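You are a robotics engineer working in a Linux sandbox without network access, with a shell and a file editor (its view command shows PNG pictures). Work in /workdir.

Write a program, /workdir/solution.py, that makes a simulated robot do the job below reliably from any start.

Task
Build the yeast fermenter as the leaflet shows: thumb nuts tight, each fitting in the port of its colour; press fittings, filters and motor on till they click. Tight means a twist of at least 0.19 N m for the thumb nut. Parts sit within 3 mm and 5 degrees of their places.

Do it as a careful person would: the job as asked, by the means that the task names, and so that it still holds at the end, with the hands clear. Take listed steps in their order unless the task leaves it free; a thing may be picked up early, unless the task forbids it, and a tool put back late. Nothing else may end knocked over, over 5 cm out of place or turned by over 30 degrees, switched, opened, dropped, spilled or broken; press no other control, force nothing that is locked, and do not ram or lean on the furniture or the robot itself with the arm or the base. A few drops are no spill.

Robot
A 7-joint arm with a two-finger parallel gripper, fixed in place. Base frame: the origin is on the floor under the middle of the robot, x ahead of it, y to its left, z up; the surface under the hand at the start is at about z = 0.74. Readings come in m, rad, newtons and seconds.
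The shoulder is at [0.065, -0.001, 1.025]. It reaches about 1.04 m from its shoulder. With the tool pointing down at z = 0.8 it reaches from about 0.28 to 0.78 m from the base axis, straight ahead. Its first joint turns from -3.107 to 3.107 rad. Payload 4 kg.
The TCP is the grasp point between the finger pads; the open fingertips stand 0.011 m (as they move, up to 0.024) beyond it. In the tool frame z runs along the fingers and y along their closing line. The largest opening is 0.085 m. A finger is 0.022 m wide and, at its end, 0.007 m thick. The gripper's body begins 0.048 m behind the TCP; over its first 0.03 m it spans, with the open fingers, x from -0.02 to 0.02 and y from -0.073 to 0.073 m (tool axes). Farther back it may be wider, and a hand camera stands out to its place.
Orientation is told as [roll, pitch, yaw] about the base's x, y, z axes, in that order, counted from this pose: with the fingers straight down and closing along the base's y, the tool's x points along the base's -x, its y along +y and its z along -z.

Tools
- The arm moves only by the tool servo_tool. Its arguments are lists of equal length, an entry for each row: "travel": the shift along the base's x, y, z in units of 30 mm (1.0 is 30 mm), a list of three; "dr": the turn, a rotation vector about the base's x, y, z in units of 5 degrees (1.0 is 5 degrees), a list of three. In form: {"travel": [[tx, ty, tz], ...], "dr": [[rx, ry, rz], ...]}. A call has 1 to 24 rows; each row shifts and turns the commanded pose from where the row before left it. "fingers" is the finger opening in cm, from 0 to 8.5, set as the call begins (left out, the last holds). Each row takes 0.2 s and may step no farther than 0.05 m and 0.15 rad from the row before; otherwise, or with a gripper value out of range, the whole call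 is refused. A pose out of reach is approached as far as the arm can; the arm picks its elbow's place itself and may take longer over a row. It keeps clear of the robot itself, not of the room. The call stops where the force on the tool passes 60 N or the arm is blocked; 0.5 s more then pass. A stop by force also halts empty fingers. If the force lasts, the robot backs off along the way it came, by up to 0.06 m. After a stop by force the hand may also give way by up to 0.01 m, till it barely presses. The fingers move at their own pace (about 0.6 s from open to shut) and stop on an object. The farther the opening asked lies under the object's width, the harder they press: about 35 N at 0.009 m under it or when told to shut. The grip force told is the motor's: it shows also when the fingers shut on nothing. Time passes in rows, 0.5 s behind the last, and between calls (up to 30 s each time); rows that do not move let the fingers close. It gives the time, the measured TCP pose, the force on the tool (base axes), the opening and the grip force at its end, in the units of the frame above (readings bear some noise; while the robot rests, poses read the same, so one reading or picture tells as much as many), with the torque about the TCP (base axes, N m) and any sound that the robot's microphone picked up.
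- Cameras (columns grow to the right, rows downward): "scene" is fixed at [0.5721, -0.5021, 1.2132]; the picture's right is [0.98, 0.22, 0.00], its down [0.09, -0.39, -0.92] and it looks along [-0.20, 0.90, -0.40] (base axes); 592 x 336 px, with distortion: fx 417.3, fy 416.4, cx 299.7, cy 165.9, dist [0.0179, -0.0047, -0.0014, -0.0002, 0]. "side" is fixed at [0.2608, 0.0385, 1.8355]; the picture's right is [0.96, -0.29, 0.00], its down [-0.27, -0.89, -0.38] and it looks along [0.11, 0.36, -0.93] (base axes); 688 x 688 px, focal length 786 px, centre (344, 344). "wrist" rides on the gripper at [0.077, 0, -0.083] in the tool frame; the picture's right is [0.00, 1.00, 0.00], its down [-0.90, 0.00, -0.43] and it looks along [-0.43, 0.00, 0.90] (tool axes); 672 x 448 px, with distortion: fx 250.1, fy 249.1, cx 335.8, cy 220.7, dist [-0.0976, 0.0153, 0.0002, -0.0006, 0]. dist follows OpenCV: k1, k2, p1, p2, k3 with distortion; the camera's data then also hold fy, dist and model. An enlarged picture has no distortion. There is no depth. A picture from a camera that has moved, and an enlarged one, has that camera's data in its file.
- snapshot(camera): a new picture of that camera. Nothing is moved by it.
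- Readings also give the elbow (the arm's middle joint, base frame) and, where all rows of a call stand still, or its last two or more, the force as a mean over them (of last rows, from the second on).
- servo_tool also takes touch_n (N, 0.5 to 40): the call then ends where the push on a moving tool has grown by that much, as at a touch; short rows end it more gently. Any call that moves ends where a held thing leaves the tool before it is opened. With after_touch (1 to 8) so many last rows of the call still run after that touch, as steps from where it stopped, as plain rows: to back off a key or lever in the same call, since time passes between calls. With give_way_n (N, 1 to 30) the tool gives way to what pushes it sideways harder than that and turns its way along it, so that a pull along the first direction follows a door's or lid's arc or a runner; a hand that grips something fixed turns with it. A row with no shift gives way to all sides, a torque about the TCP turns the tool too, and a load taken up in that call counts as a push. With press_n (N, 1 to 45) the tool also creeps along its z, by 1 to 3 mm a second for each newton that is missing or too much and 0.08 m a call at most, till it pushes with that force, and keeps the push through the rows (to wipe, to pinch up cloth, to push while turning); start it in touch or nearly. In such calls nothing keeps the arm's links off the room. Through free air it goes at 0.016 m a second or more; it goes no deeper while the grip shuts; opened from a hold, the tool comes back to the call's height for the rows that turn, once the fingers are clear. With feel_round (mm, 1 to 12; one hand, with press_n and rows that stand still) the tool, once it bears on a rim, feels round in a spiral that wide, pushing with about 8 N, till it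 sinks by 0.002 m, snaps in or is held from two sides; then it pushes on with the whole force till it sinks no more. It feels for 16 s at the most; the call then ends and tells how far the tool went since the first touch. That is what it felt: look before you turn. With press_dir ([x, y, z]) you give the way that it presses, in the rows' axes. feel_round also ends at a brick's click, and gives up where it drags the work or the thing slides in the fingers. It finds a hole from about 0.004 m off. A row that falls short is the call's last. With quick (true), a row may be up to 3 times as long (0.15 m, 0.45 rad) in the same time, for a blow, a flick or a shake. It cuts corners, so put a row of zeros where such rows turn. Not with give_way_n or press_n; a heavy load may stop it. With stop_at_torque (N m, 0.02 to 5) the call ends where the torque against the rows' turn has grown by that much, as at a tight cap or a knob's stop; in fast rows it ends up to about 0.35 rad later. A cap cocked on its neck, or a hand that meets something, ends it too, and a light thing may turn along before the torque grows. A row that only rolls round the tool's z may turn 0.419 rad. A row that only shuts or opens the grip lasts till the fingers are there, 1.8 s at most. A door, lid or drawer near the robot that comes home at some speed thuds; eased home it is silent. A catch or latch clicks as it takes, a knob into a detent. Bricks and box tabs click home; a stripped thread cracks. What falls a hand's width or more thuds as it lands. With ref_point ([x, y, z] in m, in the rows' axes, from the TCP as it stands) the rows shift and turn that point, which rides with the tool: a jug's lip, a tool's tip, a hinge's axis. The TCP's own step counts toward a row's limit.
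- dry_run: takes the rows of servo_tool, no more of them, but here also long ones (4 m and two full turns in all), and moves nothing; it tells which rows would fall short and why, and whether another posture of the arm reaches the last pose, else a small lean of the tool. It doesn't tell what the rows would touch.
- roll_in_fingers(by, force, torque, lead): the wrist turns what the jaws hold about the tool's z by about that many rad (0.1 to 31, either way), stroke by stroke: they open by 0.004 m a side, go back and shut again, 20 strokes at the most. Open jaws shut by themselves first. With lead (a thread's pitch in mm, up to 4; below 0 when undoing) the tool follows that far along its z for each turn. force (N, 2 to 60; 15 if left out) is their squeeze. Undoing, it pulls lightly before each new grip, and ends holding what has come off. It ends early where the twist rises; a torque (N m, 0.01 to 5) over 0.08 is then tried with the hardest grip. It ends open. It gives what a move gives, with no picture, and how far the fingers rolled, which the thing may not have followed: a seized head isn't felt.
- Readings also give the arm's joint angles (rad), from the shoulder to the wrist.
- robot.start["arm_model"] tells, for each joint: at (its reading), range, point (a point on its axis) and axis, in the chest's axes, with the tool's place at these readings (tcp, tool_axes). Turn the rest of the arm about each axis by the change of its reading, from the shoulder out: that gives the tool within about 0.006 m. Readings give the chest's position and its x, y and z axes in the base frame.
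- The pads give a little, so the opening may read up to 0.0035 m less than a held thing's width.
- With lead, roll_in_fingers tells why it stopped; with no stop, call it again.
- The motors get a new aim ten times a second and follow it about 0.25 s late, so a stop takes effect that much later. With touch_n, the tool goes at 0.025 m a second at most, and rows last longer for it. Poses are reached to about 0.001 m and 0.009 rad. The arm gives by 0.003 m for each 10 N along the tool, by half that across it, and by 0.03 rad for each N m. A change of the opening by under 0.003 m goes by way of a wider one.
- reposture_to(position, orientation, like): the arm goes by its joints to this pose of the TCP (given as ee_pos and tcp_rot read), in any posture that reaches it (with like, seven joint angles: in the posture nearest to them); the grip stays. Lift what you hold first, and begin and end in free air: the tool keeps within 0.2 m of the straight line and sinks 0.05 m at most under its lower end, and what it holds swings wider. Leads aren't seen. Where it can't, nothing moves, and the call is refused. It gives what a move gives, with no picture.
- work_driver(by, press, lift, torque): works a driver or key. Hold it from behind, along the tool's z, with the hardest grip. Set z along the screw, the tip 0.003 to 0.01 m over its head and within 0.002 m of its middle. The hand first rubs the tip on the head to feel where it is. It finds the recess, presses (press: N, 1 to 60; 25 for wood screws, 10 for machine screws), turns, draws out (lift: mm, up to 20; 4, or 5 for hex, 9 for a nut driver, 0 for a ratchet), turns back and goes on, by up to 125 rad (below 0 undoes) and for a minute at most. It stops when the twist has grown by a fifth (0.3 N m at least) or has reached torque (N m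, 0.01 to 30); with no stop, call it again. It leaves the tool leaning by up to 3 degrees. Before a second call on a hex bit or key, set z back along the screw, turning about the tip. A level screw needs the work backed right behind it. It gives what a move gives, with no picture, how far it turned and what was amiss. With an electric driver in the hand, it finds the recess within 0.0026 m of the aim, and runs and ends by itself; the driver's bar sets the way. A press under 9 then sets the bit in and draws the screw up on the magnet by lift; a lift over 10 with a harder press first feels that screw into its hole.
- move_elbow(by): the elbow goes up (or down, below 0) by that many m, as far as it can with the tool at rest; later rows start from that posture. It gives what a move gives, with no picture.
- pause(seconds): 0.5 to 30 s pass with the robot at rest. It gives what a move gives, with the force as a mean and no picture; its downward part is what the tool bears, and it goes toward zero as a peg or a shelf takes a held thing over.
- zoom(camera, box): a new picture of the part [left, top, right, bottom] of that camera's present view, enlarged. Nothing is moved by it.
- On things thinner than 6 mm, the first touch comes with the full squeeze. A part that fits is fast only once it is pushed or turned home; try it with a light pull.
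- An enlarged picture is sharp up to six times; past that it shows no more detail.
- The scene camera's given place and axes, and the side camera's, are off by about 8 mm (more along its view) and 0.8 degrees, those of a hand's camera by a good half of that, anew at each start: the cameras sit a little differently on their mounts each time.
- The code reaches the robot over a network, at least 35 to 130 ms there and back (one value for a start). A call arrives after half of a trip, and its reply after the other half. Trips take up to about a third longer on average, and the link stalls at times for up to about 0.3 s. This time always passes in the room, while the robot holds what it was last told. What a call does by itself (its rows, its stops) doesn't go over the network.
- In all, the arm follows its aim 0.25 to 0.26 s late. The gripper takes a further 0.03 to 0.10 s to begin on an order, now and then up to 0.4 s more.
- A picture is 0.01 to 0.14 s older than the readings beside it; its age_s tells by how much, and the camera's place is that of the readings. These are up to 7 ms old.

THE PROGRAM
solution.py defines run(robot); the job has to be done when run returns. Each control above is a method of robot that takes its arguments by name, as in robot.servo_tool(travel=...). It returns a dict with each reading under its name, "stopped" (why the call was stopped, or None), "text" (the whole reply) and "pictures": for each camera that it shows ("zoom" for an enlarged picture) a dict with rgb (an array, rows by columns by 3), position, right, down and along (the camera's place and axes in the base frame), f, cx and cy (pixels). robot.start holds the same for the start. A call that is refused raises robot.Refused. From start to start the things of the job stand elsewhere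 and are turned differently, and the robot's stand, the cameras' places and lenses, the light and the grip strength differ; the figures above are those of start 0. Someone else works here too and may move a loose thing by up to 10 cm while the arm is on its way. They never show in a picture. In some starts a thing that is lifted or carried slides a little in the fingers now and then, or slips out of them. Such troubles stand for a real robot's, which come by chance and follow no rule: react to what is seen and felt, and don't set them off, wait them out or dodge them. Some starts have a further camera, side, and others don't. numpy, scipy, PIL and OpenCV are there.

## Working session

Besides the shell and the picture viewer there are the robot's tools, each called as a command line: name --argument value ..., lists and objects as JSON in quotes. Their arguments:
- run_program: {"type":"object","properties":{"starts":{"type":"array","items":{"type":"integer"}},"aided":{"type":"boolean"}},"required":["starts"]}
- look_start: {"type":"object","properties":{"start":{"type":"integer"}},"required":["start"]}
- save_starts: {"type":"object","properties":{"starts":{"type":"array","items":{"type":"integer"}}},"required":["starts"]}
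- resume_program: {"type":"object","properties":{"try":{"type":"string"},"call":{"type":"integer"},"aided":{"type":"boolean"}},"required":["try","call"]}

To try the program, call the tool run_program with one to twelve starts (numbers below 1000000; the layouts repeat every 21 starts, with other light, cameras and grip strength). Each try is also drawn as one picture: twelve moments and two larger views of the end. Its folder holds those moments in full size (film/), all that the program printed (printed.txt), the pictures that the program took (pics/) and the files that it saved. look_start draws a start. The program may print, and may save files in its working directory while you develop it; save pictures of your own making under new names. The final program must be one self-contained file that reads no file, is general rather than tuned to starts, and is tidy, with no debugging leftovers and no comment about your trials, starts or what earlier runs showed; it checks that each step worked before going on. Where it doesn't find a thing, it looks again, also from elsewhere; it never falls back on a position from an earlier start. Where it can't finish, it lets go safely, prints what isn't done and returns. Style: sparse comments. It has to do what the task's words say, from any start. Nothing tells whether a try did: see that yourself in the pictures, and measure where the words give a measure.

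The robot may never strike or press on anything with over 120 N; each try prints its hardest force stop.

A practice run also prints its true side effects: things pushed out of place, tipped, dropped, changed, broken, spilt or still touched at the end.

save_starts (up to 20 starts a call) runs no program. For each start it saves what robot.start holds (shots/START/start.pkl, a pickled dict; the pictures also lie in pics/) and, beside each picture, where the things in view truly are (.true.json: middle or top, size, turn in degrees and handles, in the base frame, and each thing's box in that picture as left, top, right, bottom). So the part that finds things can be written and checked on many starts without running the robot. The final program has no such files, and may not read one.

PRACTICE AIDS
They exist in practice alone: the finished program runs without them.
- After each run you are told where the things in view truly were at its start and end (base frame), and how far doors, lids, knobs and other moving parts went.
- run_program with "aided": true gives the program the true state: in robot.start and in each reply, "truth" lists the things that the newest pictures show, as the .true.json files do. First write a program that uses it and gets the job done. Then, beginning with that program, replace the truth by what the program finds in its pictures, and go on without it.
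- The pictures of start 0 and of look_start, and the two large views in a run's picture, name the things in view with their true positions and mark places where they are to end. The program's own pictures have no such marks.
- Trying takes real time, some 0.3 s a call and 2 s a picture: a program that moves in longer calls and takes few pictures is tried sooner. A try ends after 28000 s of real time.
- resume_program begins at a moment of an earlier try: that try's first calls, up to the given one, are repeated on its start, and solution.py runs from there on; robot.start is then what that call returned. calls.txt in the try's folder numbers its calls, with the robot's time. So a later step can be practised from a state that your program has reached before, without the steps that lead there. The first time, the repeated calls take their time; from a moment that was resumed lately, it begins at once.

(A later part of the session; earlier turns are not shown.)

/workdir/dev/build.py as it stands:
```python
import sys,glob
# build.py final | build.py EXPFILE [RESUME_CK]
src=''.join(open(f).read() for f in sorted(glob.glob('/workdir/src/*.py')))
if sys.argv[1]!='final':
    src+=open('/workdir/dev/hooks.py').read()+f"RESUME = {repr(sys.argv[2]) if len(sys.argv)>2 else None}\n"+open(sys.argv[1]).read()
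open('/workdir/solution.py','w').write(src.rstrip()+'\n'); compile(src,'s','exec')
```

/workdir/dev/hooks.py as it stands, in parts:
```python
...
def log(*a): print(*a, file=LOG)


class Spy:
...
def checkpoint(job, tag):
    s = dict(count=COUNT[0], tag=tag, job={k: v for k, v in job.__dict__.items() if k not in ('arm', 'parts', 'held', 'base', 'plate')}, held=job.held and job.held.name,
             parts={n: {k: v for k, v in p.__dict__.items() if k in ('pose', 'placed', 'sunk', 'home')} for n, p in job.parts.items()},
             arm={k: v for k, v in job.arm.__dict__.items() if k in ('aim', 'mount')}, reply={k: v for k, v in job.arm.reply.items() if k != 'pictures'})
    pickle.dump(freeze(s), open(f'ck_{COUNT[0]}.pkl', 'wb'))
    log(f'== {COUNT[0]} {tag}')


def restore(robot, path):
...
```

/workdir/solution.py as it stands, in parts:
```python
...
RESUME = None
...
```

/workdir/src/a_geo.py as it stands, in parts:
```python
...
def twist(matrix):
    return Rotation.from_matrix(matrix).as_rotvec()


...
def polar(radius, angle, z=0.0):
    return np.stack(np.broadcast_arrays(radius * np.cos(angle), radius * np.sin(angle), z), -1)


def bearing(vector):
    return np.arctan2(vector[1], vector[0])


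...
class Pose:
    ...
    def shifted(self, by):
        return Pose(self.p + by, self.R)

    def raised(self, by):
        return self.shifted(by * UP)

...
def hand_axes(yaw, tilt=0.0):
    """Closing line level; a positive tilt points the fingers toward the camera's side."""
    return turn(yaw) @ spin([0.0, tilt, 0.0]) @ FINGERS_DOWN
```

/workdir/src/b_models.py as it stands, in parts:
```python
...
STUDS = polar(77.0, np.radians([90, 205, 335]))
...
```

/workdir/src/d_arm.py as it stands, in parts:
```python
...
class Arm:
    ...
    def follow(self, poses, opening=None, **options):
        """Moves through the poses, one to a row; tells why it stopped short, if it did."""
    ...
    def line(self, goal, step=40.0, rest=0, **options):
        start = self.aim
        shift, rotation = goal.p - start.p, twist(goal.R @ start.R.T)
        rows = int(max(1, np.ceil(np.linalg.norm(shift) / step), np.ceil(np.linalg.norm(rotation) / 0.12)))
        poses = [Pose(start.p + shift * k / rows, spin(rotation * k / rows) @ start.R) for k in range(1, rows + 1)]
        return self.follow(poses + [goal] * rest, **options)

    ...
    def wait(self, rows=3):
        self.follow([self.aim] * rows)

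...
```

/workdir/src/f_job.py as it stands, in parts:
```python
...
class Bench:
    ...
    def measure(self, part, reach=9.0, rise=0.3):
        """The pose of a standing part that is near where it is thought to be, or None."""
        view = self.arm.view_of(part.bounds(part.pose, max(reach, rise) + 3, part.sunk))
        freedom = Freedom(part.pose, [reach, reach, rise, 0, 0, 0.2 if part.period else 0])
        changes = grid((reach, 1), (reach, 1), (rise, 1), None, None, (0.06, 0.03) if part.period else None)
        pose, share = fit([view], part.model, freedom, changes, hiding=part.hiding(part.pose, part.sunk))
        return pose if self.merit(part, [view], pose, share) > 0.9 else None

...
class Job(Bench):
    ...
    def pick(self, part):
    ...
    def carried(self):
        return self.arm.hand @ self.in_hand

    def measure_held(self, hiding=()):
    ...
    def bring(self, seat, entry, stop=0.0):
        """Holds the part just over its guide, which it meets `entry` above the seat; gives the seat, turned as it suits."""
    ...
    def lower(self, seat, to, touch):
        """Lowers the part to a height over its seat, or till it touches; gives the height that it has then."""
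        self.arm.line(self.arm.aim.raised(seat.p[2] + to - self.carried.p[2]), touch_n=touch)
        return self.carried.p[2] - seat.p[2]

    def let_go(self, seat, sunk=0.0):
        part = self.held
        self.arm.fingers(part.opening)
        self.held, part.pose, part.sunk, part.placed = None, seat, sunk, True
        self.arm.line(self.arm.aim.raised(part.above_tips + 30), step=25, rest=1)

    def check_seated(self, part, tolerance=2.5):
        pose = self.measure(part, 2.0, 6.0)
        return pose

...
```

View /tmp/o.png

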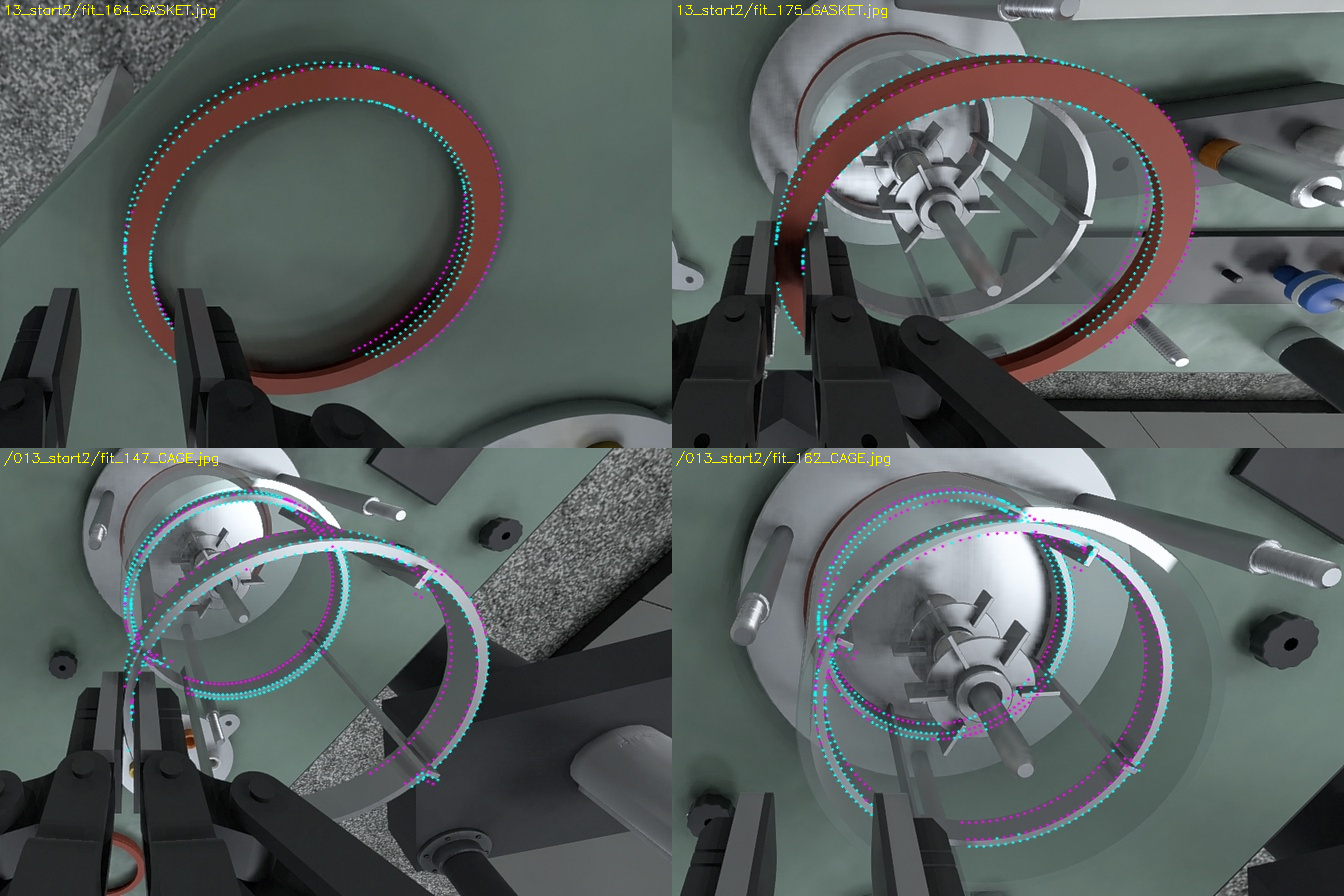

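```bash
cd /workdir && python3 - <<'EOF'
import pickle,numpy as np
for s in range(21):
    st=pickle.load(open(f'shots/{s}/start.pkl','rb')); print(s,st['ee_pos'],st['joint angles'])
print([ (j['range']) for j in st['arm_model']['joints']] if 'joints' in st['arm_model'] else st['arm_model'])
EOF
cat > dev/exp6.py <<'EOF'
def run(robot):
    robot = Spy(robot)
    job, tag = restore(robot, RESUME); arm = job.arm
    def show(t):
        h = arm.hand; log('E', t, h.p - arm.aim.p, np.degrees(twist(h.R @ arm.aim.R.T)), arm.reply['joint angles'])
    g = Pose([452.3, 396.2, 1030], hand_axes(bearing([392, 396]) + np.pi + 0.3))
    arm.line(g); show('go')
    for _ in range(3): arm.wait(3); show('wait')
    for dz in (-5, -5, -5, -10, -20, -40, 40, 5, -5, -2, -2):
        arm.line(arm.aim.raised(dz)); show(f'z{dz}')
    arm.wait(5); show('wait')
    for d in ([1,0,0],)*4 + ([-1,0,0],)*4 + ([0,.5,0],)*4 + ([0,-.5,0],)*4:
        arm.line(arm.aim.shifted(d)); show(f'{d}')
    arm.line(arm.aim.raised(60)); show('up')
    for dz in (-5, -10, -20, -30):
        arm.line(arm.aim.raised(dz), touch_n=6); show(f'touch z{dz}')
    arm.line(arm.aim.raised(65)); show('up')
    for dz in (-5, -10, -20, -30):
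        arm.line(arm.aim.raised(dz), step=3, give_way_n=2); show(f'give z{dz}')
    arm.line(arm.aim.raised(65)); show('up')
    for k in range(3):
        arm.follow([arm.aim] * 4, press_n=4, press_dir=[0, 0, -1]); show('press')
EOF
python3 dev/build.py dev/exp6.py /workdir/runs/013_start2/ck_64.pkl
```

```text
0 [0.1446, 0.4366, 1.0188] [1.326, 0.351, -0.072, 1.517, 0.024, 1.274, 1.74]
1 [0.441, -0.1313, 1.1101] [0.038, 0.218, 0.487, 1.424, -0.101, 1.524, -2.698]
2 [0.2182, 0.3759, 1.0767] [1.148, 0.234, -0.026, 1.491, 0.005, 1.419, 1.967]
3 [0.4043, 0.3165, 1.0129] [0.644, 0.414, -0.147, 1.449, 0.061, 1.285, 2.347]
4 [0.2134, 0.3098, 1.1075] [1.108, 0.077, 0.0, 1.58, 0.0, 1.484, 2.035]
5 [0.4692, -0.0212, 1.0471] [2.185, -0.778, 1.443, 1.592, 0.773, 1.644, 2.421]
6 [0.0623, 0.3708, 1.071] [1.553, 0.15, -0.007, 1.614, 0.002, 1.377, 1.58]
7 [0.2457, -0.3886, 1.0457] [-1.11, 0.3, 0.026, 1.501, -0.009, 1.34, -2.005]
8 [0.4734, 0.2542, 1.0787] [0.326, 0.449, -0.375, 1.206, 0.161, 1.515, 2.464]
9 [0.431, -0.3303, 1.0764] [-0.564, 0.452, 0.284, 1.185, -0.124, 1.52, -2.314]
10 [0.5053, -0.0102, 1.0528] [-0.689, 0.559, -1.14, 1.407, 0.504, 1.491, 2.712]
11 [0.1939, 0.4169, 1.072] [1.246, 0.307, -0.017, 1.407, 0.005, 1.428, 1.88]
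12 [0.4326, -0.0795, 1.0999] [0.283, 0.171, 0.607, 1.522, -0.098, 1.48, -2.813]
13 [0.0867, 0.3664, 1.1006] [1.468, 0.131, -0.031, 1.541, 0.003, 1.47, 1.642]
14 [0.4363, -0.1448, 1.0555] [-0.005, 0.239, 0.471, 1.574, -0.11, 1.354, -2.653]
15 [0.4424, 0.3102, 1.0708] [0.623, 0.443, -0.096, 1.21, 0.04, 1.491, 2.429]
16 [0.222, 0.4131, 1.0662] [1.178, 0.323, -0.023, 1.403, 0.007, 1.417, 1.941]
17 [0.1976, 0.4152, 1.0875] [1.243, 0.3, -0.007, 1.365, 0.002, 1.477, 1.892]
18 [0.4189, -0.1893, 1.1042] [-0.201, 0.222, 0.377, 1.428, -0.082, 1.506, -2.567]
19 [0.5389, 0.0697, 1.0051] [-0.393, 0.623, -0.953, 1.388, 0.506, 1.386, 2.581]
20 [0.1777, 0.3317, 1.1038] [1.227, 0.093, 0.002, 1.574, 0.0, 1.475, 1.916]
{'at': [1.22679, 0.09285, 0.00087, 1.57481, -0.00017, 1.47393, 1.9155], 'range': [[-3.05433, 3.05433], [-2.19911, 2.19911], [-3.05433, 3.05433], [0.03491, 2.53073], [-3.05433, 3.05433], [-2.04204, 2.04204], [-3.05433, 3.05433]], 'point': [[0.06, 0.0, -0.1284], [0.0651, -0.0018, 0.0], [0.0776, 0.0144, 0.2095], [0.0782, 0.0349, 0.4189], [0.1424, 0.2323, 0.3988], [0.1779, 0.3316, 0.3886], [0.1777, 0.3316, 0.2211]], 'axis': [[0.0, 0.0, 1.0], [-0.9414, 0.3373, 0.0], [-0.0313, -0.0873, -0.9957], [-0.9411, 0.3381, -0.0001], [-0.3366, -0.9367, 0.0967], [-0.9411, 0.3382, 0.0001], [0.0001, 0.0, 1.0]], 'slides': [False, False, False, False, False, False, False], 'tcp': [0.1777, 0.3316, 0.0791], 'tool_axes': [[-1.0, 0.0002, 0.0001], [0.0002, 1.0, 0.0], [-0.0001, 0.0, -1.0]]}
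```

resume_program --try "013_start2" --call 64

```text
start 2: the program ran to its end; ended at 168 s after 46 calls; force stops 0; side effects: none; picture: runs/014_start2/film.png
truly, at the start (base frame, m): stirrer shaft middle [0.542, 0.279, 0.811], turned -37.0 degrees; impeller middle [0.466, 0.202, 0.755], turned -45.0 degrees; impeller middle [0.523, 0.146, 0.755], turned -45.0 degrees; spacer sleeve middle [0.565, 0.103, 0.762], turned -45.0 degrees; glass cylinder middle [0.345, 0.643, 0.8], turned 135.0 degrees; baffle cage middle [0.223, 0.733, 0.79], turned -56.0 degrees; rim gasket middle [0.069, 0.622, 0.746], turned -46.0 degrees; head plate middle [0.223, 0.485, 0.754], turned -39.0 degrees; thumb nut middle [0.378, 0.154, 0.748], turned 79.0 degrees; thumb nut middle [0.373, 0.543, 0.748], turned 50.0 degrees; thumb nut middle [0.381, 0.236, 0.748], turned -78.0 degrees; acidity probe middle [0.624, 0.366, 0.829], turned -44.0 degrees; oxygen probe middle [0.66, 0.331, 0.829], turned -44.0 degrees; temperature probe middle [0.696, 0.296, 0.829], turned -44.0 degrees; sparger tube middle [0.731, 0.261, 0.829], turned -44.0 degrees; condenser middle [0.586, 0.246, 0.792], turned -37.0 degrees
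truly, at the end (base frame, m): stirrer shaft middle [0.542, 0.279, 0.811], turned -37.0 degrees; impeller middle [0.466, 0.202, 0.755], turned -45.0 degrees; impeller middle [0.523, 0.146, 0.755], turned -45.0 degrees; spacer sleeve middle [0.565, 0.103, 0.762], turned -45.0 degrees; glass cylinder middle [0.345, 0.643, 0.8], turned 135.0 degrees; baffle cage middle [0.223, 0.733, 0.79], turned -56.0 degrees; rim gasket middle [0.069, 0.622, 0.746], turned -46.0 degrees; head plate middle [0.223, 0.485, 0.754], turned -39.0 degrees; thumb nut middle [0.378, 0.154, 0.748], turned 79.0 degrees; thumb nut middle [0.373, 0.543, 0.748], turned 50.0 degrees; thumb nut middle [0.381, 0.236, 0.748], turned -78.0 degrees; acidity probe middle [0.624, 0.366, 0.829], turned -44.0 degrees; oxygen probe middle [0.66, 0.331, 0.829], turned -44.0 degrees; temperature probe middle [0.696, 0.296, 0.829], turned -44.0 degrees; sparger tube middle [0.731, 0.261, 0.829], turned -44.0 degrees; condenser middle [0.586, 0.246, 0.792], turned -37.0 degrees
```

```bash
cd /workdir && grep '^E' runs/014_start2/log.txt | sed 's/\[[^[]*$//' | cut -c1-100
```

```text
E go [-0.8 -0.2  1. ] [ 0.2  -0.23  0.12] 
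E wait [-0.8 -0.1  0.6] [ 0.15 -0.21  0.35] 
E wait [-0.8 -0.1  0.7] [ 0.15 -0.21  0.35] 
E wait [-0.8 -0.1  0.7] [ 0.15 -0.21  0.35] 
E z-5 [-0.8 -0.1  0.8] [ 0.15 -0.21  0.35] 
E z-5 [-0.7  0.1  1.3] [ 0.15 -0.21  0.35] 
E z-5 [-0.8  0.2  1.1] [ 0.15 -0.21  0.35] 
E z-10 [-0.8  0.1  1. ] [ 0.15 -0.21  0.35] 
E z-20 [-0.6  0.4  0.5] [ 0.15 -0.21  0.35] 
E z-40 [-1.1 -0.1 -0.1] [ 0.15 -0.21  0.35] 
E z40 [-0.7  1.3 -1.4] [ 0.15 -0.21  0.35] 
E z5 [-0.6  0.1 -0.3] [ 0.15 -0.21  0.35] 
E z-5 [-0.4  0.5  0.3] [ 0.15 -0.21  0.35] 
E z-2 [-0.7  0.4  0.5] [ 0.15 -0.21  0.35] 
E z-2 [-0.5  0.3  1.6] [ 0.15 -0.21  0.35] 
E wait [-0.5  0.3  1.6] [ 0.15 -0.21  0.35] 
E [1, 0, 0] [-0.5  0.5  1.4] [ 0.15 -0.21  0.35] 
E [1, 0, 0] [-0.2 -0.3  1.6] [ 0.15 -0.21  0.35] 
E [1, 0, 0] [-0.5  0.   1.3] [ 0.15 -0.21  0.35] 
E [1, 0, 0] [-0.2  0.2 -0.1] [ 0.15 -0.21  0.35] 
E [-1, 0, 0] [-0.8  1.2  0.2] [ 0.15 -0.21  0.35] 
E [-1, 0, 0] [-0.6  0.7  0.4] [ 0.15 -0.21  0.35] 
E [-1, 0, 0] [-0.8  0.6  0.5] [ 0.15 -0.21  0.35] 
E [-1, 0, 0] [-0.6  0.4  0.6] [ 0.15 -0.21  0.35] 
E [0, 0.5, 0] [-0.5 -0.2  0.7] [ 0.15 -0.21  0.35] 
E [0, 0.5, 0] [-0.5 -0.7  0.6] [ 0.15 -0.21  0.35] 
E [0, 0.5, 0] [0.2 0.4 0.8] [ 0.15 -0.21  0.35] 
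E [0, 0.5, 0] [ 0.2 -0.1  0.8] [ 0.15 -0.21  0.35] 
E [0, -0.5, 0] [-0.9  0.2  1.9] [ 0.15 -0.21  0.35] 
E [0, -0.5, 0] [-0.3 -0.3  0.6] [ 0.15 -0.21  0.35] 
E [0, -0.5, 0] [-0.4  0.3  0.8] [ 0.15 -0.21  0.35] 
E [0, -0.5, 0] [-0.1 -0.2  0.8] [ 0.15 -0.21  0.35] 
E up [-0.7  0.3  1.2] [ 0.2  -0.23  0.35] 
E touch z-5 [-0.5 -0.6  1. ] [ 0.15 -0.21  0.35] 
E touch z-10 [-0.4 -0.7  0.5] [ 0.15 -0.21  0.35] 
E touch z-20 [ 0.4 -0.5  0. ] [ 0.15 -0.21  0.35] 
E touch z-30 [-0.2  1.6  1. ] [ 0.15 -0.21  0.35] 
E up [ 0.6 -0.4 -0.3] [ 0.15 -0.21  0.35] 
E give z-5 [ 0.6 -0.5  0. ] [ 0.15 -0.21  0.35] 
E give z-10 [ 1.  -0.2 -0.8] [ 0.15 -0.21  0.35] 
E give z-20 [ 1.3 -0.7 -0.2] [ 0.15 -0.21  0.35] 
E give z-30 [ 1.1 -1.  -0.2] [ 0.15 -0.21  0.35] 
E up [ 1.2 -2.5  2. ] [ 0.2  -0.23  0.35] 
E press [0. 0. 0.] [0. 0. 0.] 
E press [0. 0. 0.] [0. 0. 0.] 
E press [0. 0. 0.] [0. 0. 0.] 
```

```bash
cd /workdir && cat > dev/exp7.py <<'EOF'
def run(robot):
    robot = Spy(robot)
    job, tag = restore(robot, RESUME); arm = job.arm
    G = Pose([452.5, 394.7, 740], job.base.pose.R)
    for name, ref, z, entry, stop, offs in (('cage', G, 30, 113, 28, [(2.3, 0), (2.3, 2.1), (2.3, 4.2), (0, 0)]),
            ('gasket', G, 133.3, 10, 0, [(0.8, 0), (2, 0), (2, 1.6), (2, 3.1), (2, 4.7), (0, 0)]),
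            ('head plate', job.base.pose, 145, 17, 0, [(1.2, 0), (2.3, 2), (2.3, 4), (0, 0)]),
            ('nut 1', job.base.pose @ Pose(STUDS[0]), 153.5, 8.5, 0, [(1, 0), (1.6, 2), (2.4, 4), (0, 0)])):
        part = job.parts[name]; checkpoint(job, name)
        job.pick(part)
        for r, a in offs:
            log('TEST', name, r, a)
            seat = job.bring(ref.raised(z).shifted(polar(r, a)), entry, stop)
            to = stop or -3 if r == 0 else max(entry - 16, -3)
            h = job.lower(seat, to, 5)
            if h > to + (2 if stop else 4.5):
                arm.follow([arm.aim] * 2, press_n=6, press_dir=[0, 0, -1], feel_round=3)
                log('FELT', job.carried.p - ref.raised(z).p); job.measure_held()
            if r: arm.line(arm.aim.raised(entry + 5 - (job.carried.p[2] - seat.p[2])), step=15)
        job.let_go(seat); job.check_seated(part)
        if name == 'cage':
            p = job.measure(job.parts['glass'], 3); G = Pose([*p.p[:2], 740], G.R)
    checkpoint(job, 'end')
EOF
python3 dev/build.py dev/exp7.py /workdir/runs/013_start2/ck_133.pkl
```

```text
(no output)
```

resume_program --try "013_start2" --call 133 --aided true

```text
start 2: the program ran to its end; ended at 556 s after 171 calls; force stops 0; side effects: none; picture: runs/015_start2/film.png
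truly, at the start (base frame, m): stirrer shaft middle [0.542, 0.279, 0.811], turned -37.0 degrees; impeller middle [0.466, 0.202, 0.755], turned -45.0 degrees; impeller middle [0.523, 0.146, 0.755], turned -45.0 degrees; spacer sleeve middle [0.565, 0.103, 0.762], turned -45.0 degrees; glass cylinder middle [0.345, 0.643, 0.8], turned 135.0 degrees; baffle cage middle [0.223, 0.733, 0.79], turned -56.0 degrees; rim gasket middle [0.069, 0.622, 0.746], turned -46.0 degrees; head plate middle [0.223, 0.485, 0.754], turned -39.0 degrees; thumb nut middle [0.378, 0.154, 0.748], turned 79.0 degrees; thumb nut middle [0.373, 0.543, 0.748], turned 50.0 degrees; thumb nut middle [0.381, 0.236, 0.748], turned -78.0 degrees; acidity probe middle [0.624, 0.366, 0.829], turned -44.0 degrees; oxygen probe middle [0.66, 0.331, 0.829], turned -44.0 degrees; temperature probe middle [0.696, 0.296, 0.829], turned -44.0 degrees; sparger tube middle [0.731, 0.261, 0.829], turned -44.0 degrees; condenser middle [0.586, 0.246, 0.792], turned -37.0 degrees
truly, at the end (base frame, m): stirrer shaft middle [0.453, 0.396, 0.837], turned -22.0 degrees; impeller middle [0.453, 0.396, 0.811], turned 11.0 degrees; impeller middle [0.453, 0.396, 0.853], turned 13.0 degrees; spacer sleeve middle [0.453, 0.396, 0.832], turned 43.0 degrees; glass cylinder middle [0.452, 0.395, 0.822], turned 88.0 degrees; baffle cage middle [0.453, 0.396, 0.82], turned 142.0 degrees; rim gasket middle [0.452, 0.395, 0.879], turned -91.0 degrees; head plate middle [0.46, 0.404, 0.899], turned -45.0 degrees; thumb nut middle [0.378, 0.154, 0.748], turned 79.0 degrees; thumb nut middle [0.373, 0.543, 0.748], turned 50.0 degrees; thumb nut middle [0.507, 0.45, 0.907], turned -68.0 degrees; acidity probe middle [0.624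, 0.366, 0.829], turned -44.0 degrees; oxygen probe middle [0.66, 0.331, 0.829], turned -44.0 degrees; temperature probe middle [0.696, 0.296, 0.829], turned -44.0 degrees; sparger tube middle [0.731, 0.261, 0.829], turned -44.0 degrees; condenser middle [0.586, 0.246, 0.792], turned -37.0 degrees
```

```bash
cd /workdir && L=runs/015_start2/log.txt; grep -E 'TEST|lower|FELT|feel_round|TROUBLE|measure [GCPN]' $L | sed 's/{[^}]*}//; s/ T=\[[^]]*\]//; s/ w=.*j3,7=[^ ]*//; s/ p=\[[^]]*\]//' | cut -c1-260 | tr '\n' '|' | sed 's/|TEST/\nTEST/g' | cut -c1-480
```

```text
  fit@135 measure CAGE 0.76 at=[222.98 732.71 740.25] d=[0.03 0.45 0.25] r=[ 0.  0. -2.] err=[-0.02 -0.29  0.25] ttilt=0
TEST cage 2.3 0| lower 106.5 miss=[-0.22  0.85] lean=0.1|  #146 t=269/274 servo2  F=[-1.16, 1.44, 4.1] stopped in row 2: it sank and bears again, or is held from two sides; the commanded pose i ['the tool went since the first touch: [-0.002, -0.0021, -0.0196]']|FELT [ 2.58 -4.48 87.76]
TEST cage 2.3 2.1| lower 114.5 miss=[1.08 0.15] lean=0.2|  #154 t=292/349 servo2  F=[0.28, 0.48, 4.56] stopped in row 2: it sank and bears again, or is held from two sides; the commanded pose i ['the tool went since the first touch: [0.0029, -0.0003, -0.0074]']|FELT [ -2.74   3.9  107.05]
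TEST cage 2.3 4.2| lower 107.4 miss=[-0.69  0.09] lean=0.4|  #163 t=309/393 servo2  F=[1.57, 2.3, 4.28] stopped in row 2: it sank and bears again, or is held from two sides; the commanded pose i ['the tool went since the first touch: [0.003, -0.003, -0.0059]']|FELT [  0.5   -6.82 101.46]
TEST cage 0 0| lower 28.2 miss=[-0.65  0.47] lean=0.4|  fit@174 measure CAGE 0.52 at=[451.03 395.92 769.73] d=[-1.47  1.22 -0.27] r=[-0.    0.   -0.16] err=[-0.97 -0.08 -0.27] ttilt=0|  fit@175 measure GLASS 0.59 at=[452.32 395.88 762.67] d=[-0.11 -0.15  0.37] r=[0. 0. 0.] err=[ 0.32 -0.12  0.67] ttilt=0|  fit@177 measure GASKET 0.72 at=[ 69.22 621.62 739.8 ] d=[ 0.41 -0.11 -0.2 ] r=[0. 0. 0.] err=[ 0.22 -0.38 -0.2 ] ttilt=0
TEST gasket 0.8 0| lower -1.0 miss=[-0.96  0.16] lean=0.3
TEST gasket 2 0| lower -1.3 miss=[-0.11 -0.7 ] lean=0.4
TEST gasket 2 1.6| lower 6.1 miss=[0.07 1.12] lean=0.2|  #203 t=366/533 servo2  F=[-0.69, -0.38, 5.04] stopped in row 2: it sank and bears again, or is held from two sides; the commanded pose i ['the tool went since the first touch: [0.0034, -0.0035, -0.0072]']|FELT [ 3.28 -0.15 -1.85]
TEST gasket 2 3.1| lower 6.7 miss=[-0.26  0.14] lean=0.1|  #210 t=379/575 servo2  F=[-0.49, 0.11, 4.73] stopped in row 2: it sank and bears again, or is held from two sides; the commanded pose i ['the tool went since the first touch: [0.0024, -0.0025, -0.0075]']|FELT [ 0.48 -1.62 -1.07]
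TEST gasket 2 4.7| lower -0.8 miss=[0.49 0.27] lean=0.3
TEST gasket 0 0| lower -0.8 miss=[-0.68 -0.73] lean=0.4|  fit@225 measure GASKET 0.73 at=[451.74 394.3  873.  ] d=[-0.76 -0.4  -0.3 ] r=[0. 0. 0.] err=[-0.26  0.3   0.  ] ttilt=0|  fit@227 measure PLATE 0.84 at=[215.96 476.63 740.33] d=[0.06 0.11 0.33] r=[0.   0.   0.01] err=[0.02 0.45 0.93] ttilt=0
TEST head plate 1.2 0| lower 0.3 miss=[-0.53 -0.17] lean=0.3
TEST head plate 2.3 2| lower 19.2 miss=[-0.41 -0.12] lean=0.4|  #247 t=434/712 servo2  F=[-0.58, 0.89, 1.46] stopped in row 2: it sank and bears again, or is held from two sides; the commanded pose i ['the tool went since the first touch: [0.0016, -0.0015, -0.0175]']|FELT [-0.61 -1.2   1.53]
TEST head plate 2.3 4| lower 19.2 miss=[ 0.06 -0.06] lean=0.1|  #254 t=453/779 servo2  F=[1.04, -0.87, 2.26] stopped in row 2: it sank and bears again, or is held from two sides; the commanded pose i ['the tool went since the first touch: [-0.0032, -0.0017, -0.0039]']|FELT [-5.3  -3.07 15.06]
TEST head plate 0 0| lower 18.8 miss=[-0.22 -0.09] lean=0.2|  #261 t=477/877 servo2  F=[0.47, 0.41, 1.85]  ['the tool went since the first touch: [0.0003, -0.0002, -0.0192]']|FELT [-0.4  -0.52 -0.5 ]|  fit@265 measure PLATE 0.83 at=[452.28 396.3  885.38] d=[-0.15  0.27  0.38] r=[ 0.   -0.    0.57] err=[0.2  0.36 0.98] ttilt=0|  fit@267 measure NUT 0.63 at=[381.14 236.16 740.11] d=[0.18 0.39 0.11] r=[0. 0. 0.] err=[0.14 0.16 0.36] ttilt=0
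TEST nut 1 1 0| lower 5.5 miss=[-0.72  0.38] lean=0.1|  #276 t=514/995 servo2  F=[-0.13, -0.56, 5.28]  ['the tool went since the first touch: [-0.0001, 0.0, -0.0005]']|FELT [0.38 0.4  5.09]
TEST nut 1 1.6 2| lower 6.1 miss=[ 0.98 -1.09] lean=0.3|  #286 t=529/1057 servo2  F=[-1.06, -4.78, 3.61] stopped in row 2: it sank and bears again, or is held from two sides; the commanded pose i ['the tool went since the first touch: [-0.0005, -0.0007, -0.0001]']|FELT [0.57 0.62 6.23]
TEST nut 1 2.4 4| lower 7.8 miss=[0.92 1.05] lean=0.6|  #293 t=541/1103 servo2  F=[0.74, 0.25, 4.03] stopped in row 2: it sank and bears again, or is held from two sides; the commanded pose i ['the tool went since the first touch: [-0.0001, -0.0001, 0.0]']|FELT [0.47 0.43 6.73]
TEST nut 1 0 0| lower 6.7 miss=[0.31 0.44] lean=0.1|  #300 t=553/1153 servo2  F=[-0.39, -0.59, 3.59] stopped in row 2: it sank and bears again, or is held from two sides; the commanded pose i ['the tool went since the first touch: [-0.0003, -0.0004, 0.0]']|FELT [0.5  0.81 6.67]|  fit@304 measure NUT 0.72 at=[507.27 451.24 900.84] d=[0.34 0.82 7.34] r=[0. 0. 0.] err=[0.27 1.24 2.09] ttilt=0|
```

```bash
cd /workdir && ls && ls src dev runs && wc -l src/*.py dev/*.py
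```

```text
dev
pics
runs
shots
solution.py
src
start0
dev:
M0.pkl
M11.pkl
ba0.py
bias.py
build.py
data.py
exp1.py
exp2.py
exp3.py
exp4.py
exp5.py
exp6.py
exp7.py
exp_base.py
hooks.py
m1.png
m2.png
m3.png
meas.py
meas2.py
meas3.py
mont.py
mount0.npy
showlog.py
t1.py
tab.py
vis0.py

runs:
003_start0
004_start0
005_start0
006_start0
007_start0
008_start0
009_start0
010_start0
011_start1
011_start10
011_start11
011_start14
011_start15
011_start16
011_start19
011_start20
011_start3
011_start5
011_start7
011_start8
012_start0
012_start12
012_start2
012_start4
012_start6
012_start9
013_start2
014_start2
015_start2

src:
a_geo.py
b_models.py
c_vision.py
d_arm.py
e_search.py
f_job.py
    91 src/a_geo.py
   118 src/b_models.py
   246 src/c_vision.py
   199 src/d_arm.py
   135 src/e_search.py
   530 src/f_job.py
    47 dev/ba0.py
    16 dev/bias.py
     6 dev/build.py
    29 dev/data.py
    32 dev/exp1.py
    39 dev/exp2.py
    34 dev/exp3.py
    26 dev/exp4.py
     1 dev/exp5.py
    22 dev/exp6.py
    23 dev/exp7.py
    36 dev/exp_base.py
   146 dev/hooks.py
    36 dev/meas.py
     8 dev/meas2.py
    35 dev/meas3.py
    17 dev/mont.py
     8 dev/showlog.py
    28 dev/t1.py
    10 dev/tab.py
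    46 dev/vis0.py
  1964 total
```

```bash
cd /workdir && cat src/a_geo.py src/b_models.py
```

```text
"""Builds the yeast fermenter of the leaflet. Lengths are in mm and angles in rad."""
from functools import lru_cache, partial
from typing import NamedTuple

import cv2
import numpy as np
from scipy.signal import fftconvolve
from scipy.spatial.transform import Rotation

BENCH = 740.0
UP = np.array([0.0, 0.0, 1.0])
FINGERS_DOWN = np.diag([-1.0, 1.0, -1.0])


class Trouble(Exception):
    """A step did not work."""


# ---------------------------------------------------------------- geometry

def spin(vector):
    return Rotation.from_rotvec(vector).as_matrix()


def turn(angle):
    return spin([0.0, 0.0, angle])


def twist(matrix):
    return Rotation.from_matrix(matrix).as_rotvec()


def wrap(angle):
    return (angle + np.pi) % (2 * np.pi) - np.pi


def unit(vector):
    return vector / (np.linalg.norm(vector, axis=-1, keepdims=True) + 1e-12)


def polar(radius, angle, z=0.0):
    return np.stack(np.broadcast_arrays(radius * np.cos(angle), radius * np.sin(angle), z), -1)


def bearing(vector):
    return np.arctan2(vector[1], vector[0])


def gap(a, b):
    return float(np.hypot(a[0] - b[0], a[1] - b[1]))


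class Pose:
    def __init__(self, p=(0.0, 0.0, 0.0), R=None):
        self.p = np.array(p, float)
        self.R = np.eye(3) if R is None else R

    def __matmul__(self, other):
        return Pose(self(other.p), self.R @ other.R)

    def __call__(self, points):
        points = np.asarray(points, float)
        return (points.reshape(-1, 3) @ self.R.T + self.p).reshape(points.shape)

    def inv(self):
        return Pose(-self.R.T @ self.p, self.R.T)

    def shifted(self, by):
        return Pose(self.p + by, self.R)

    def raised(self, by):
        return self.shifted(by * UP)

    def turned(self, vector, about):
        R = spin(vector)
        return Pose(R @ (self.p - about) + about, R @ self.R)

    @property
    def yaw(self):
        return bearing(self.R[:, 1]) - np.pi / 2

    @property
    def lean(self):
        return float(np.arccos(np.clip(self.R[2, 2], -1, 1)))


def hand_axes(yaw, tilt=0.0):
    """Closing line level; a positive tilt points the fingers toward the camera's side."""
    return turn(yaw) @ spin([0.0, tilt, 0.0]) @ FINGERS_DOWN


# ---------------------------------------------------------------- shapes of the parts

class Round:
    """A solid of revolution, from the (radius, height) corners of its section."""
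    CELL = 0.2

    def __init__(self, corners, at=(0.0, 0.0, 0.0), clear=False):
        self.corners, self.at = np.array(corners, float), np.array(at, float)
        self.low = self.corners[:, 1].min()
        cells = (self.corners - [0, self.low]) / self.CELL + [0, 2]
        solid = np.zeros((int(cells[:, 1].max()) + 4, int(cells[:, 0].max()) + 4), np.uint8)
        if not clear:
            cv2.fillPoly(solid, [np.round(cells).astype(np.int32)], 1)
        self.solid = cv2.erode(solid, np.ones((4, 4), np.uint8), anchor=(1, 1)) > 0

    def holds(self, points):
        q = points - self.at
        row = np.clip((q[..., 2] - self.low) / self.CELL + 2.5, 0, self.solid.shape[0] - 1)
        col = np.minimum(np.hypot(q[..., 0], q[..., 1]) / self.CELL + 0.5, self.solid.shape[1] - 1)
        return self.solid[row.astype(int), col.astype(int)]

    def edges(self, eye, step):
        eye = eye - self.at
        for (r, z), (r2, z2) in zip(self.corners, np.roll(self.corners, -1, 0)):
            if r > 0:
                count = int(np.clip(2 * np.pi * r / step, 16, 150))
                around = np.arange(count) * 2 * np.pi / count
                yield polar(r, around, z) + self.at, polar(1.0, around + np.pi / 2)
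            if min(r, r2) > 0 and abs(z2 - z) > 2:
                cosine = (r + (r2 - r) / (z2 - z) * (eye[2] - z)) / (np.hypot(*eye[:2]) + 1e-9)
                for side in (-1, 1) if abs(cosine) < 1 else ():
                    angle = bearing(eye) + side * np.arccos(cosine)
                    yield straight(polar(r, angle, z) + self.at, polar(r2, angle, z2) + self.at, step)


def straight(a, b, step):
    count = int(np.ceil(np.linalg.norm(b - a) / step))
    points = a + np.outer((np.arange(count) + 0.5) / count, b - a)
    return points, np.tile(unit(b - a), (count, 1))


class Model:
    """Round solids and loose straight edges; z = 0 is the underside."""

    def __init__(self, *rounds, lines=(), step=1.0):
        self.rounds, self.lines, self.step = rounds, lines, step
        self.height = max([r.corners[:, 1].max() + r.at[2] for r in rounds] + [a[2] for a, _ in lines])
        self.radius = max([r.corners[:, 0].max() + np.hypot(*r.at[:2]) for r in rounds]
                          + [np.hypot(*b[:2]) for _, b in lines])
        self.posts = [(np.zeros(3), self.radius, lines[0][0][2])] if lines else []
        for shape in rounds:
            steps = shape.corners[[not ((shape.corners >= c).all(1) & (shape.corners != c).any(1)).any() for c in shape.corners]]
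            self.posts += [(shape.at, r, z) for r, z in steps]

    def holds(self, points):
        return np.any([r.holds(points) for r in self.rounds], 0)

    def edges(self, eye):
        found = [edge for r in self.rounds for edge in r.edges(eye, self.step)]
        found += [straight(a, b, self.step) for a, b in self.lines]
        points, tangents = (np.concatenate(part) for part in zip(*found))
        seen = ~self.holds(sight_lines(points, eye)).any(1)
        return points[seen], tangents[seen]


def sight_lines(points, eye):
    return points[:, None] + unit(eye - points)[:, None] * np.geomspace(0.6, 130, 44)[:, None]


def solid(*corners, at=(0.0, 0.0, 0.0)):
    return Round([(0, corners[0][1]), *corners, (0, corners[-1][1])], at)


def fins(count, inner, outer, thickness, z):
    return [(turn(a) @ [inner, y, z], turn(a) @ [outer, y, z])
            for a in np.arange(count) * 2 * np.pi / count for y in (-thickness / 2, thickness / 2)]


def head(z):
    return [(9.1, z), (9.1, z + 33), (8.2, z + 34)]


def nipple(z):
    return [(4, z), (4, z + 7), (2.5, z + 10)]


STUDS = polar(77.0, np.radians([90, 205, 335]))
COLOURS = ("orange", "green", "yellow", "blue", "red", "white")
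PORTS = dict(zip(COLOURS, polar(40.0, np.radians(60 * np.arange(6)), 18.0)))

BASE = Model(
    solid((90, 5), (90, 21), (89, 22), (60.5, 22.2), (55.3, 22.4), (55.3, 25), (51, 30)),
    Round([(11, 30), (11, 57.5), (6.7, 57.5), (4.2, 55), (4.2, 30)]),
    *[solid((4, 22), (4, 144), (3, 144), (3, 160), (2.2, 161), at=stud) for stud in STUDS], step=2.0)
PLATE = Model(
    Round([(4.5, 0), (66, 0), (66, 7.5), (15, 8), (15, 27.3), (13.5, 29.1), (4.5, 29.2)]),
    *[Round([(9.7, 8), (9.7, 17.7), (7.8, 18), (6.3, 16.3), (6.3, 8)], port * [1, 1, 0]) for port in PORTS.values()],
    *[Round([(3.6, 8), (3.6, 7.9)], stud) for stud in STUDS], step=1.5)
SHAFT = Model(solid((2.5, 0), (4, 2), (4, 28), (7, 28), (7, 34), (4, 34), (4, 131), (2.3, 135)), step=1.5)
IMPELLER = Model(
    Round([(4.2, 0), (8.6, 0), (8.6, 6), (17.5, 6), (17.5, 8), (8.6, 8), (8.6, 14), (5.5, 14), (4.2, 12.7)]),
    lines=fins(6, 11.5, 24, 1.5, 14))
SPACER = Model(Round([(4.2, 0), (8, 0), (8, 28), (5.6, 28), (4.2, 26.6)]))
GLASS = Model(Round([(55.8, 0), (60, 0), (60, 120), (55.8, 120)], clear=True), step=2.5)
CAGE = Model(*[Round([(51.5, z), (54.5, z), (54.5, z + 10), (51.5, z + 10)]) for z in (5.5, 85.5)],
             lines=fins(4, 45, 54, 2, 100), step=2.5)
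GASKET = Model(Round([(60.5, 0), (64.7, 0), (64.7, 12), (55.5, 12), (55.5, 9), (60.5, 9)]), step=2.5)
NUT = Model(Round([(3.2, 0), (6.5, 0), (6.5, 5.5), (12.7, 5.5), (12.7, 16.5), (3.2, 16.5)]))
PROBE = Model(solid((4, 0), (6, 3), (6, 100), *head(100)), step=1.5)
THIN_PROBE = Model(solid((1.5, 0), (2, 2), (2, 66), (6, 78), (6, 100), *head(100)), step=1.5)
SPARGER = Model(solid((5, 0), (5, 14), (3, 16), (3, 76), (6, 88), (6, 110), *head(110), *nipple(144)), step=1.5)
CONDENSER = Model(solid((4.5, 0), (6, 2), (6, 22), (9, 22), (9, 32), (11, 34), (11, 72), (8.8, 74.3), *nipple(74.3)))
PLUG = Model(solid((4.5, 0), (6, 2), (6, 22), (9.1, 22), (9.1, 43), (8.2, 44)))
FILTER = Model(solid((7.5, 0), (7.5, 13), (15, 14.5), (15, 19.5), (15, 24), (15, 28.7), (3, 31), (3, 37), (3.7, 38.5), (2.3, 43)))
MOTOR = Model(Round([(15.3, 0), (20, 0), (20, 14), (20, 73), (18, 75.5), (5.8, 75.5), (5.8, 81), (2.8, 81),
                     (2.8, 70), (0, 70), (0, 14), (15.3, 14)]))
```

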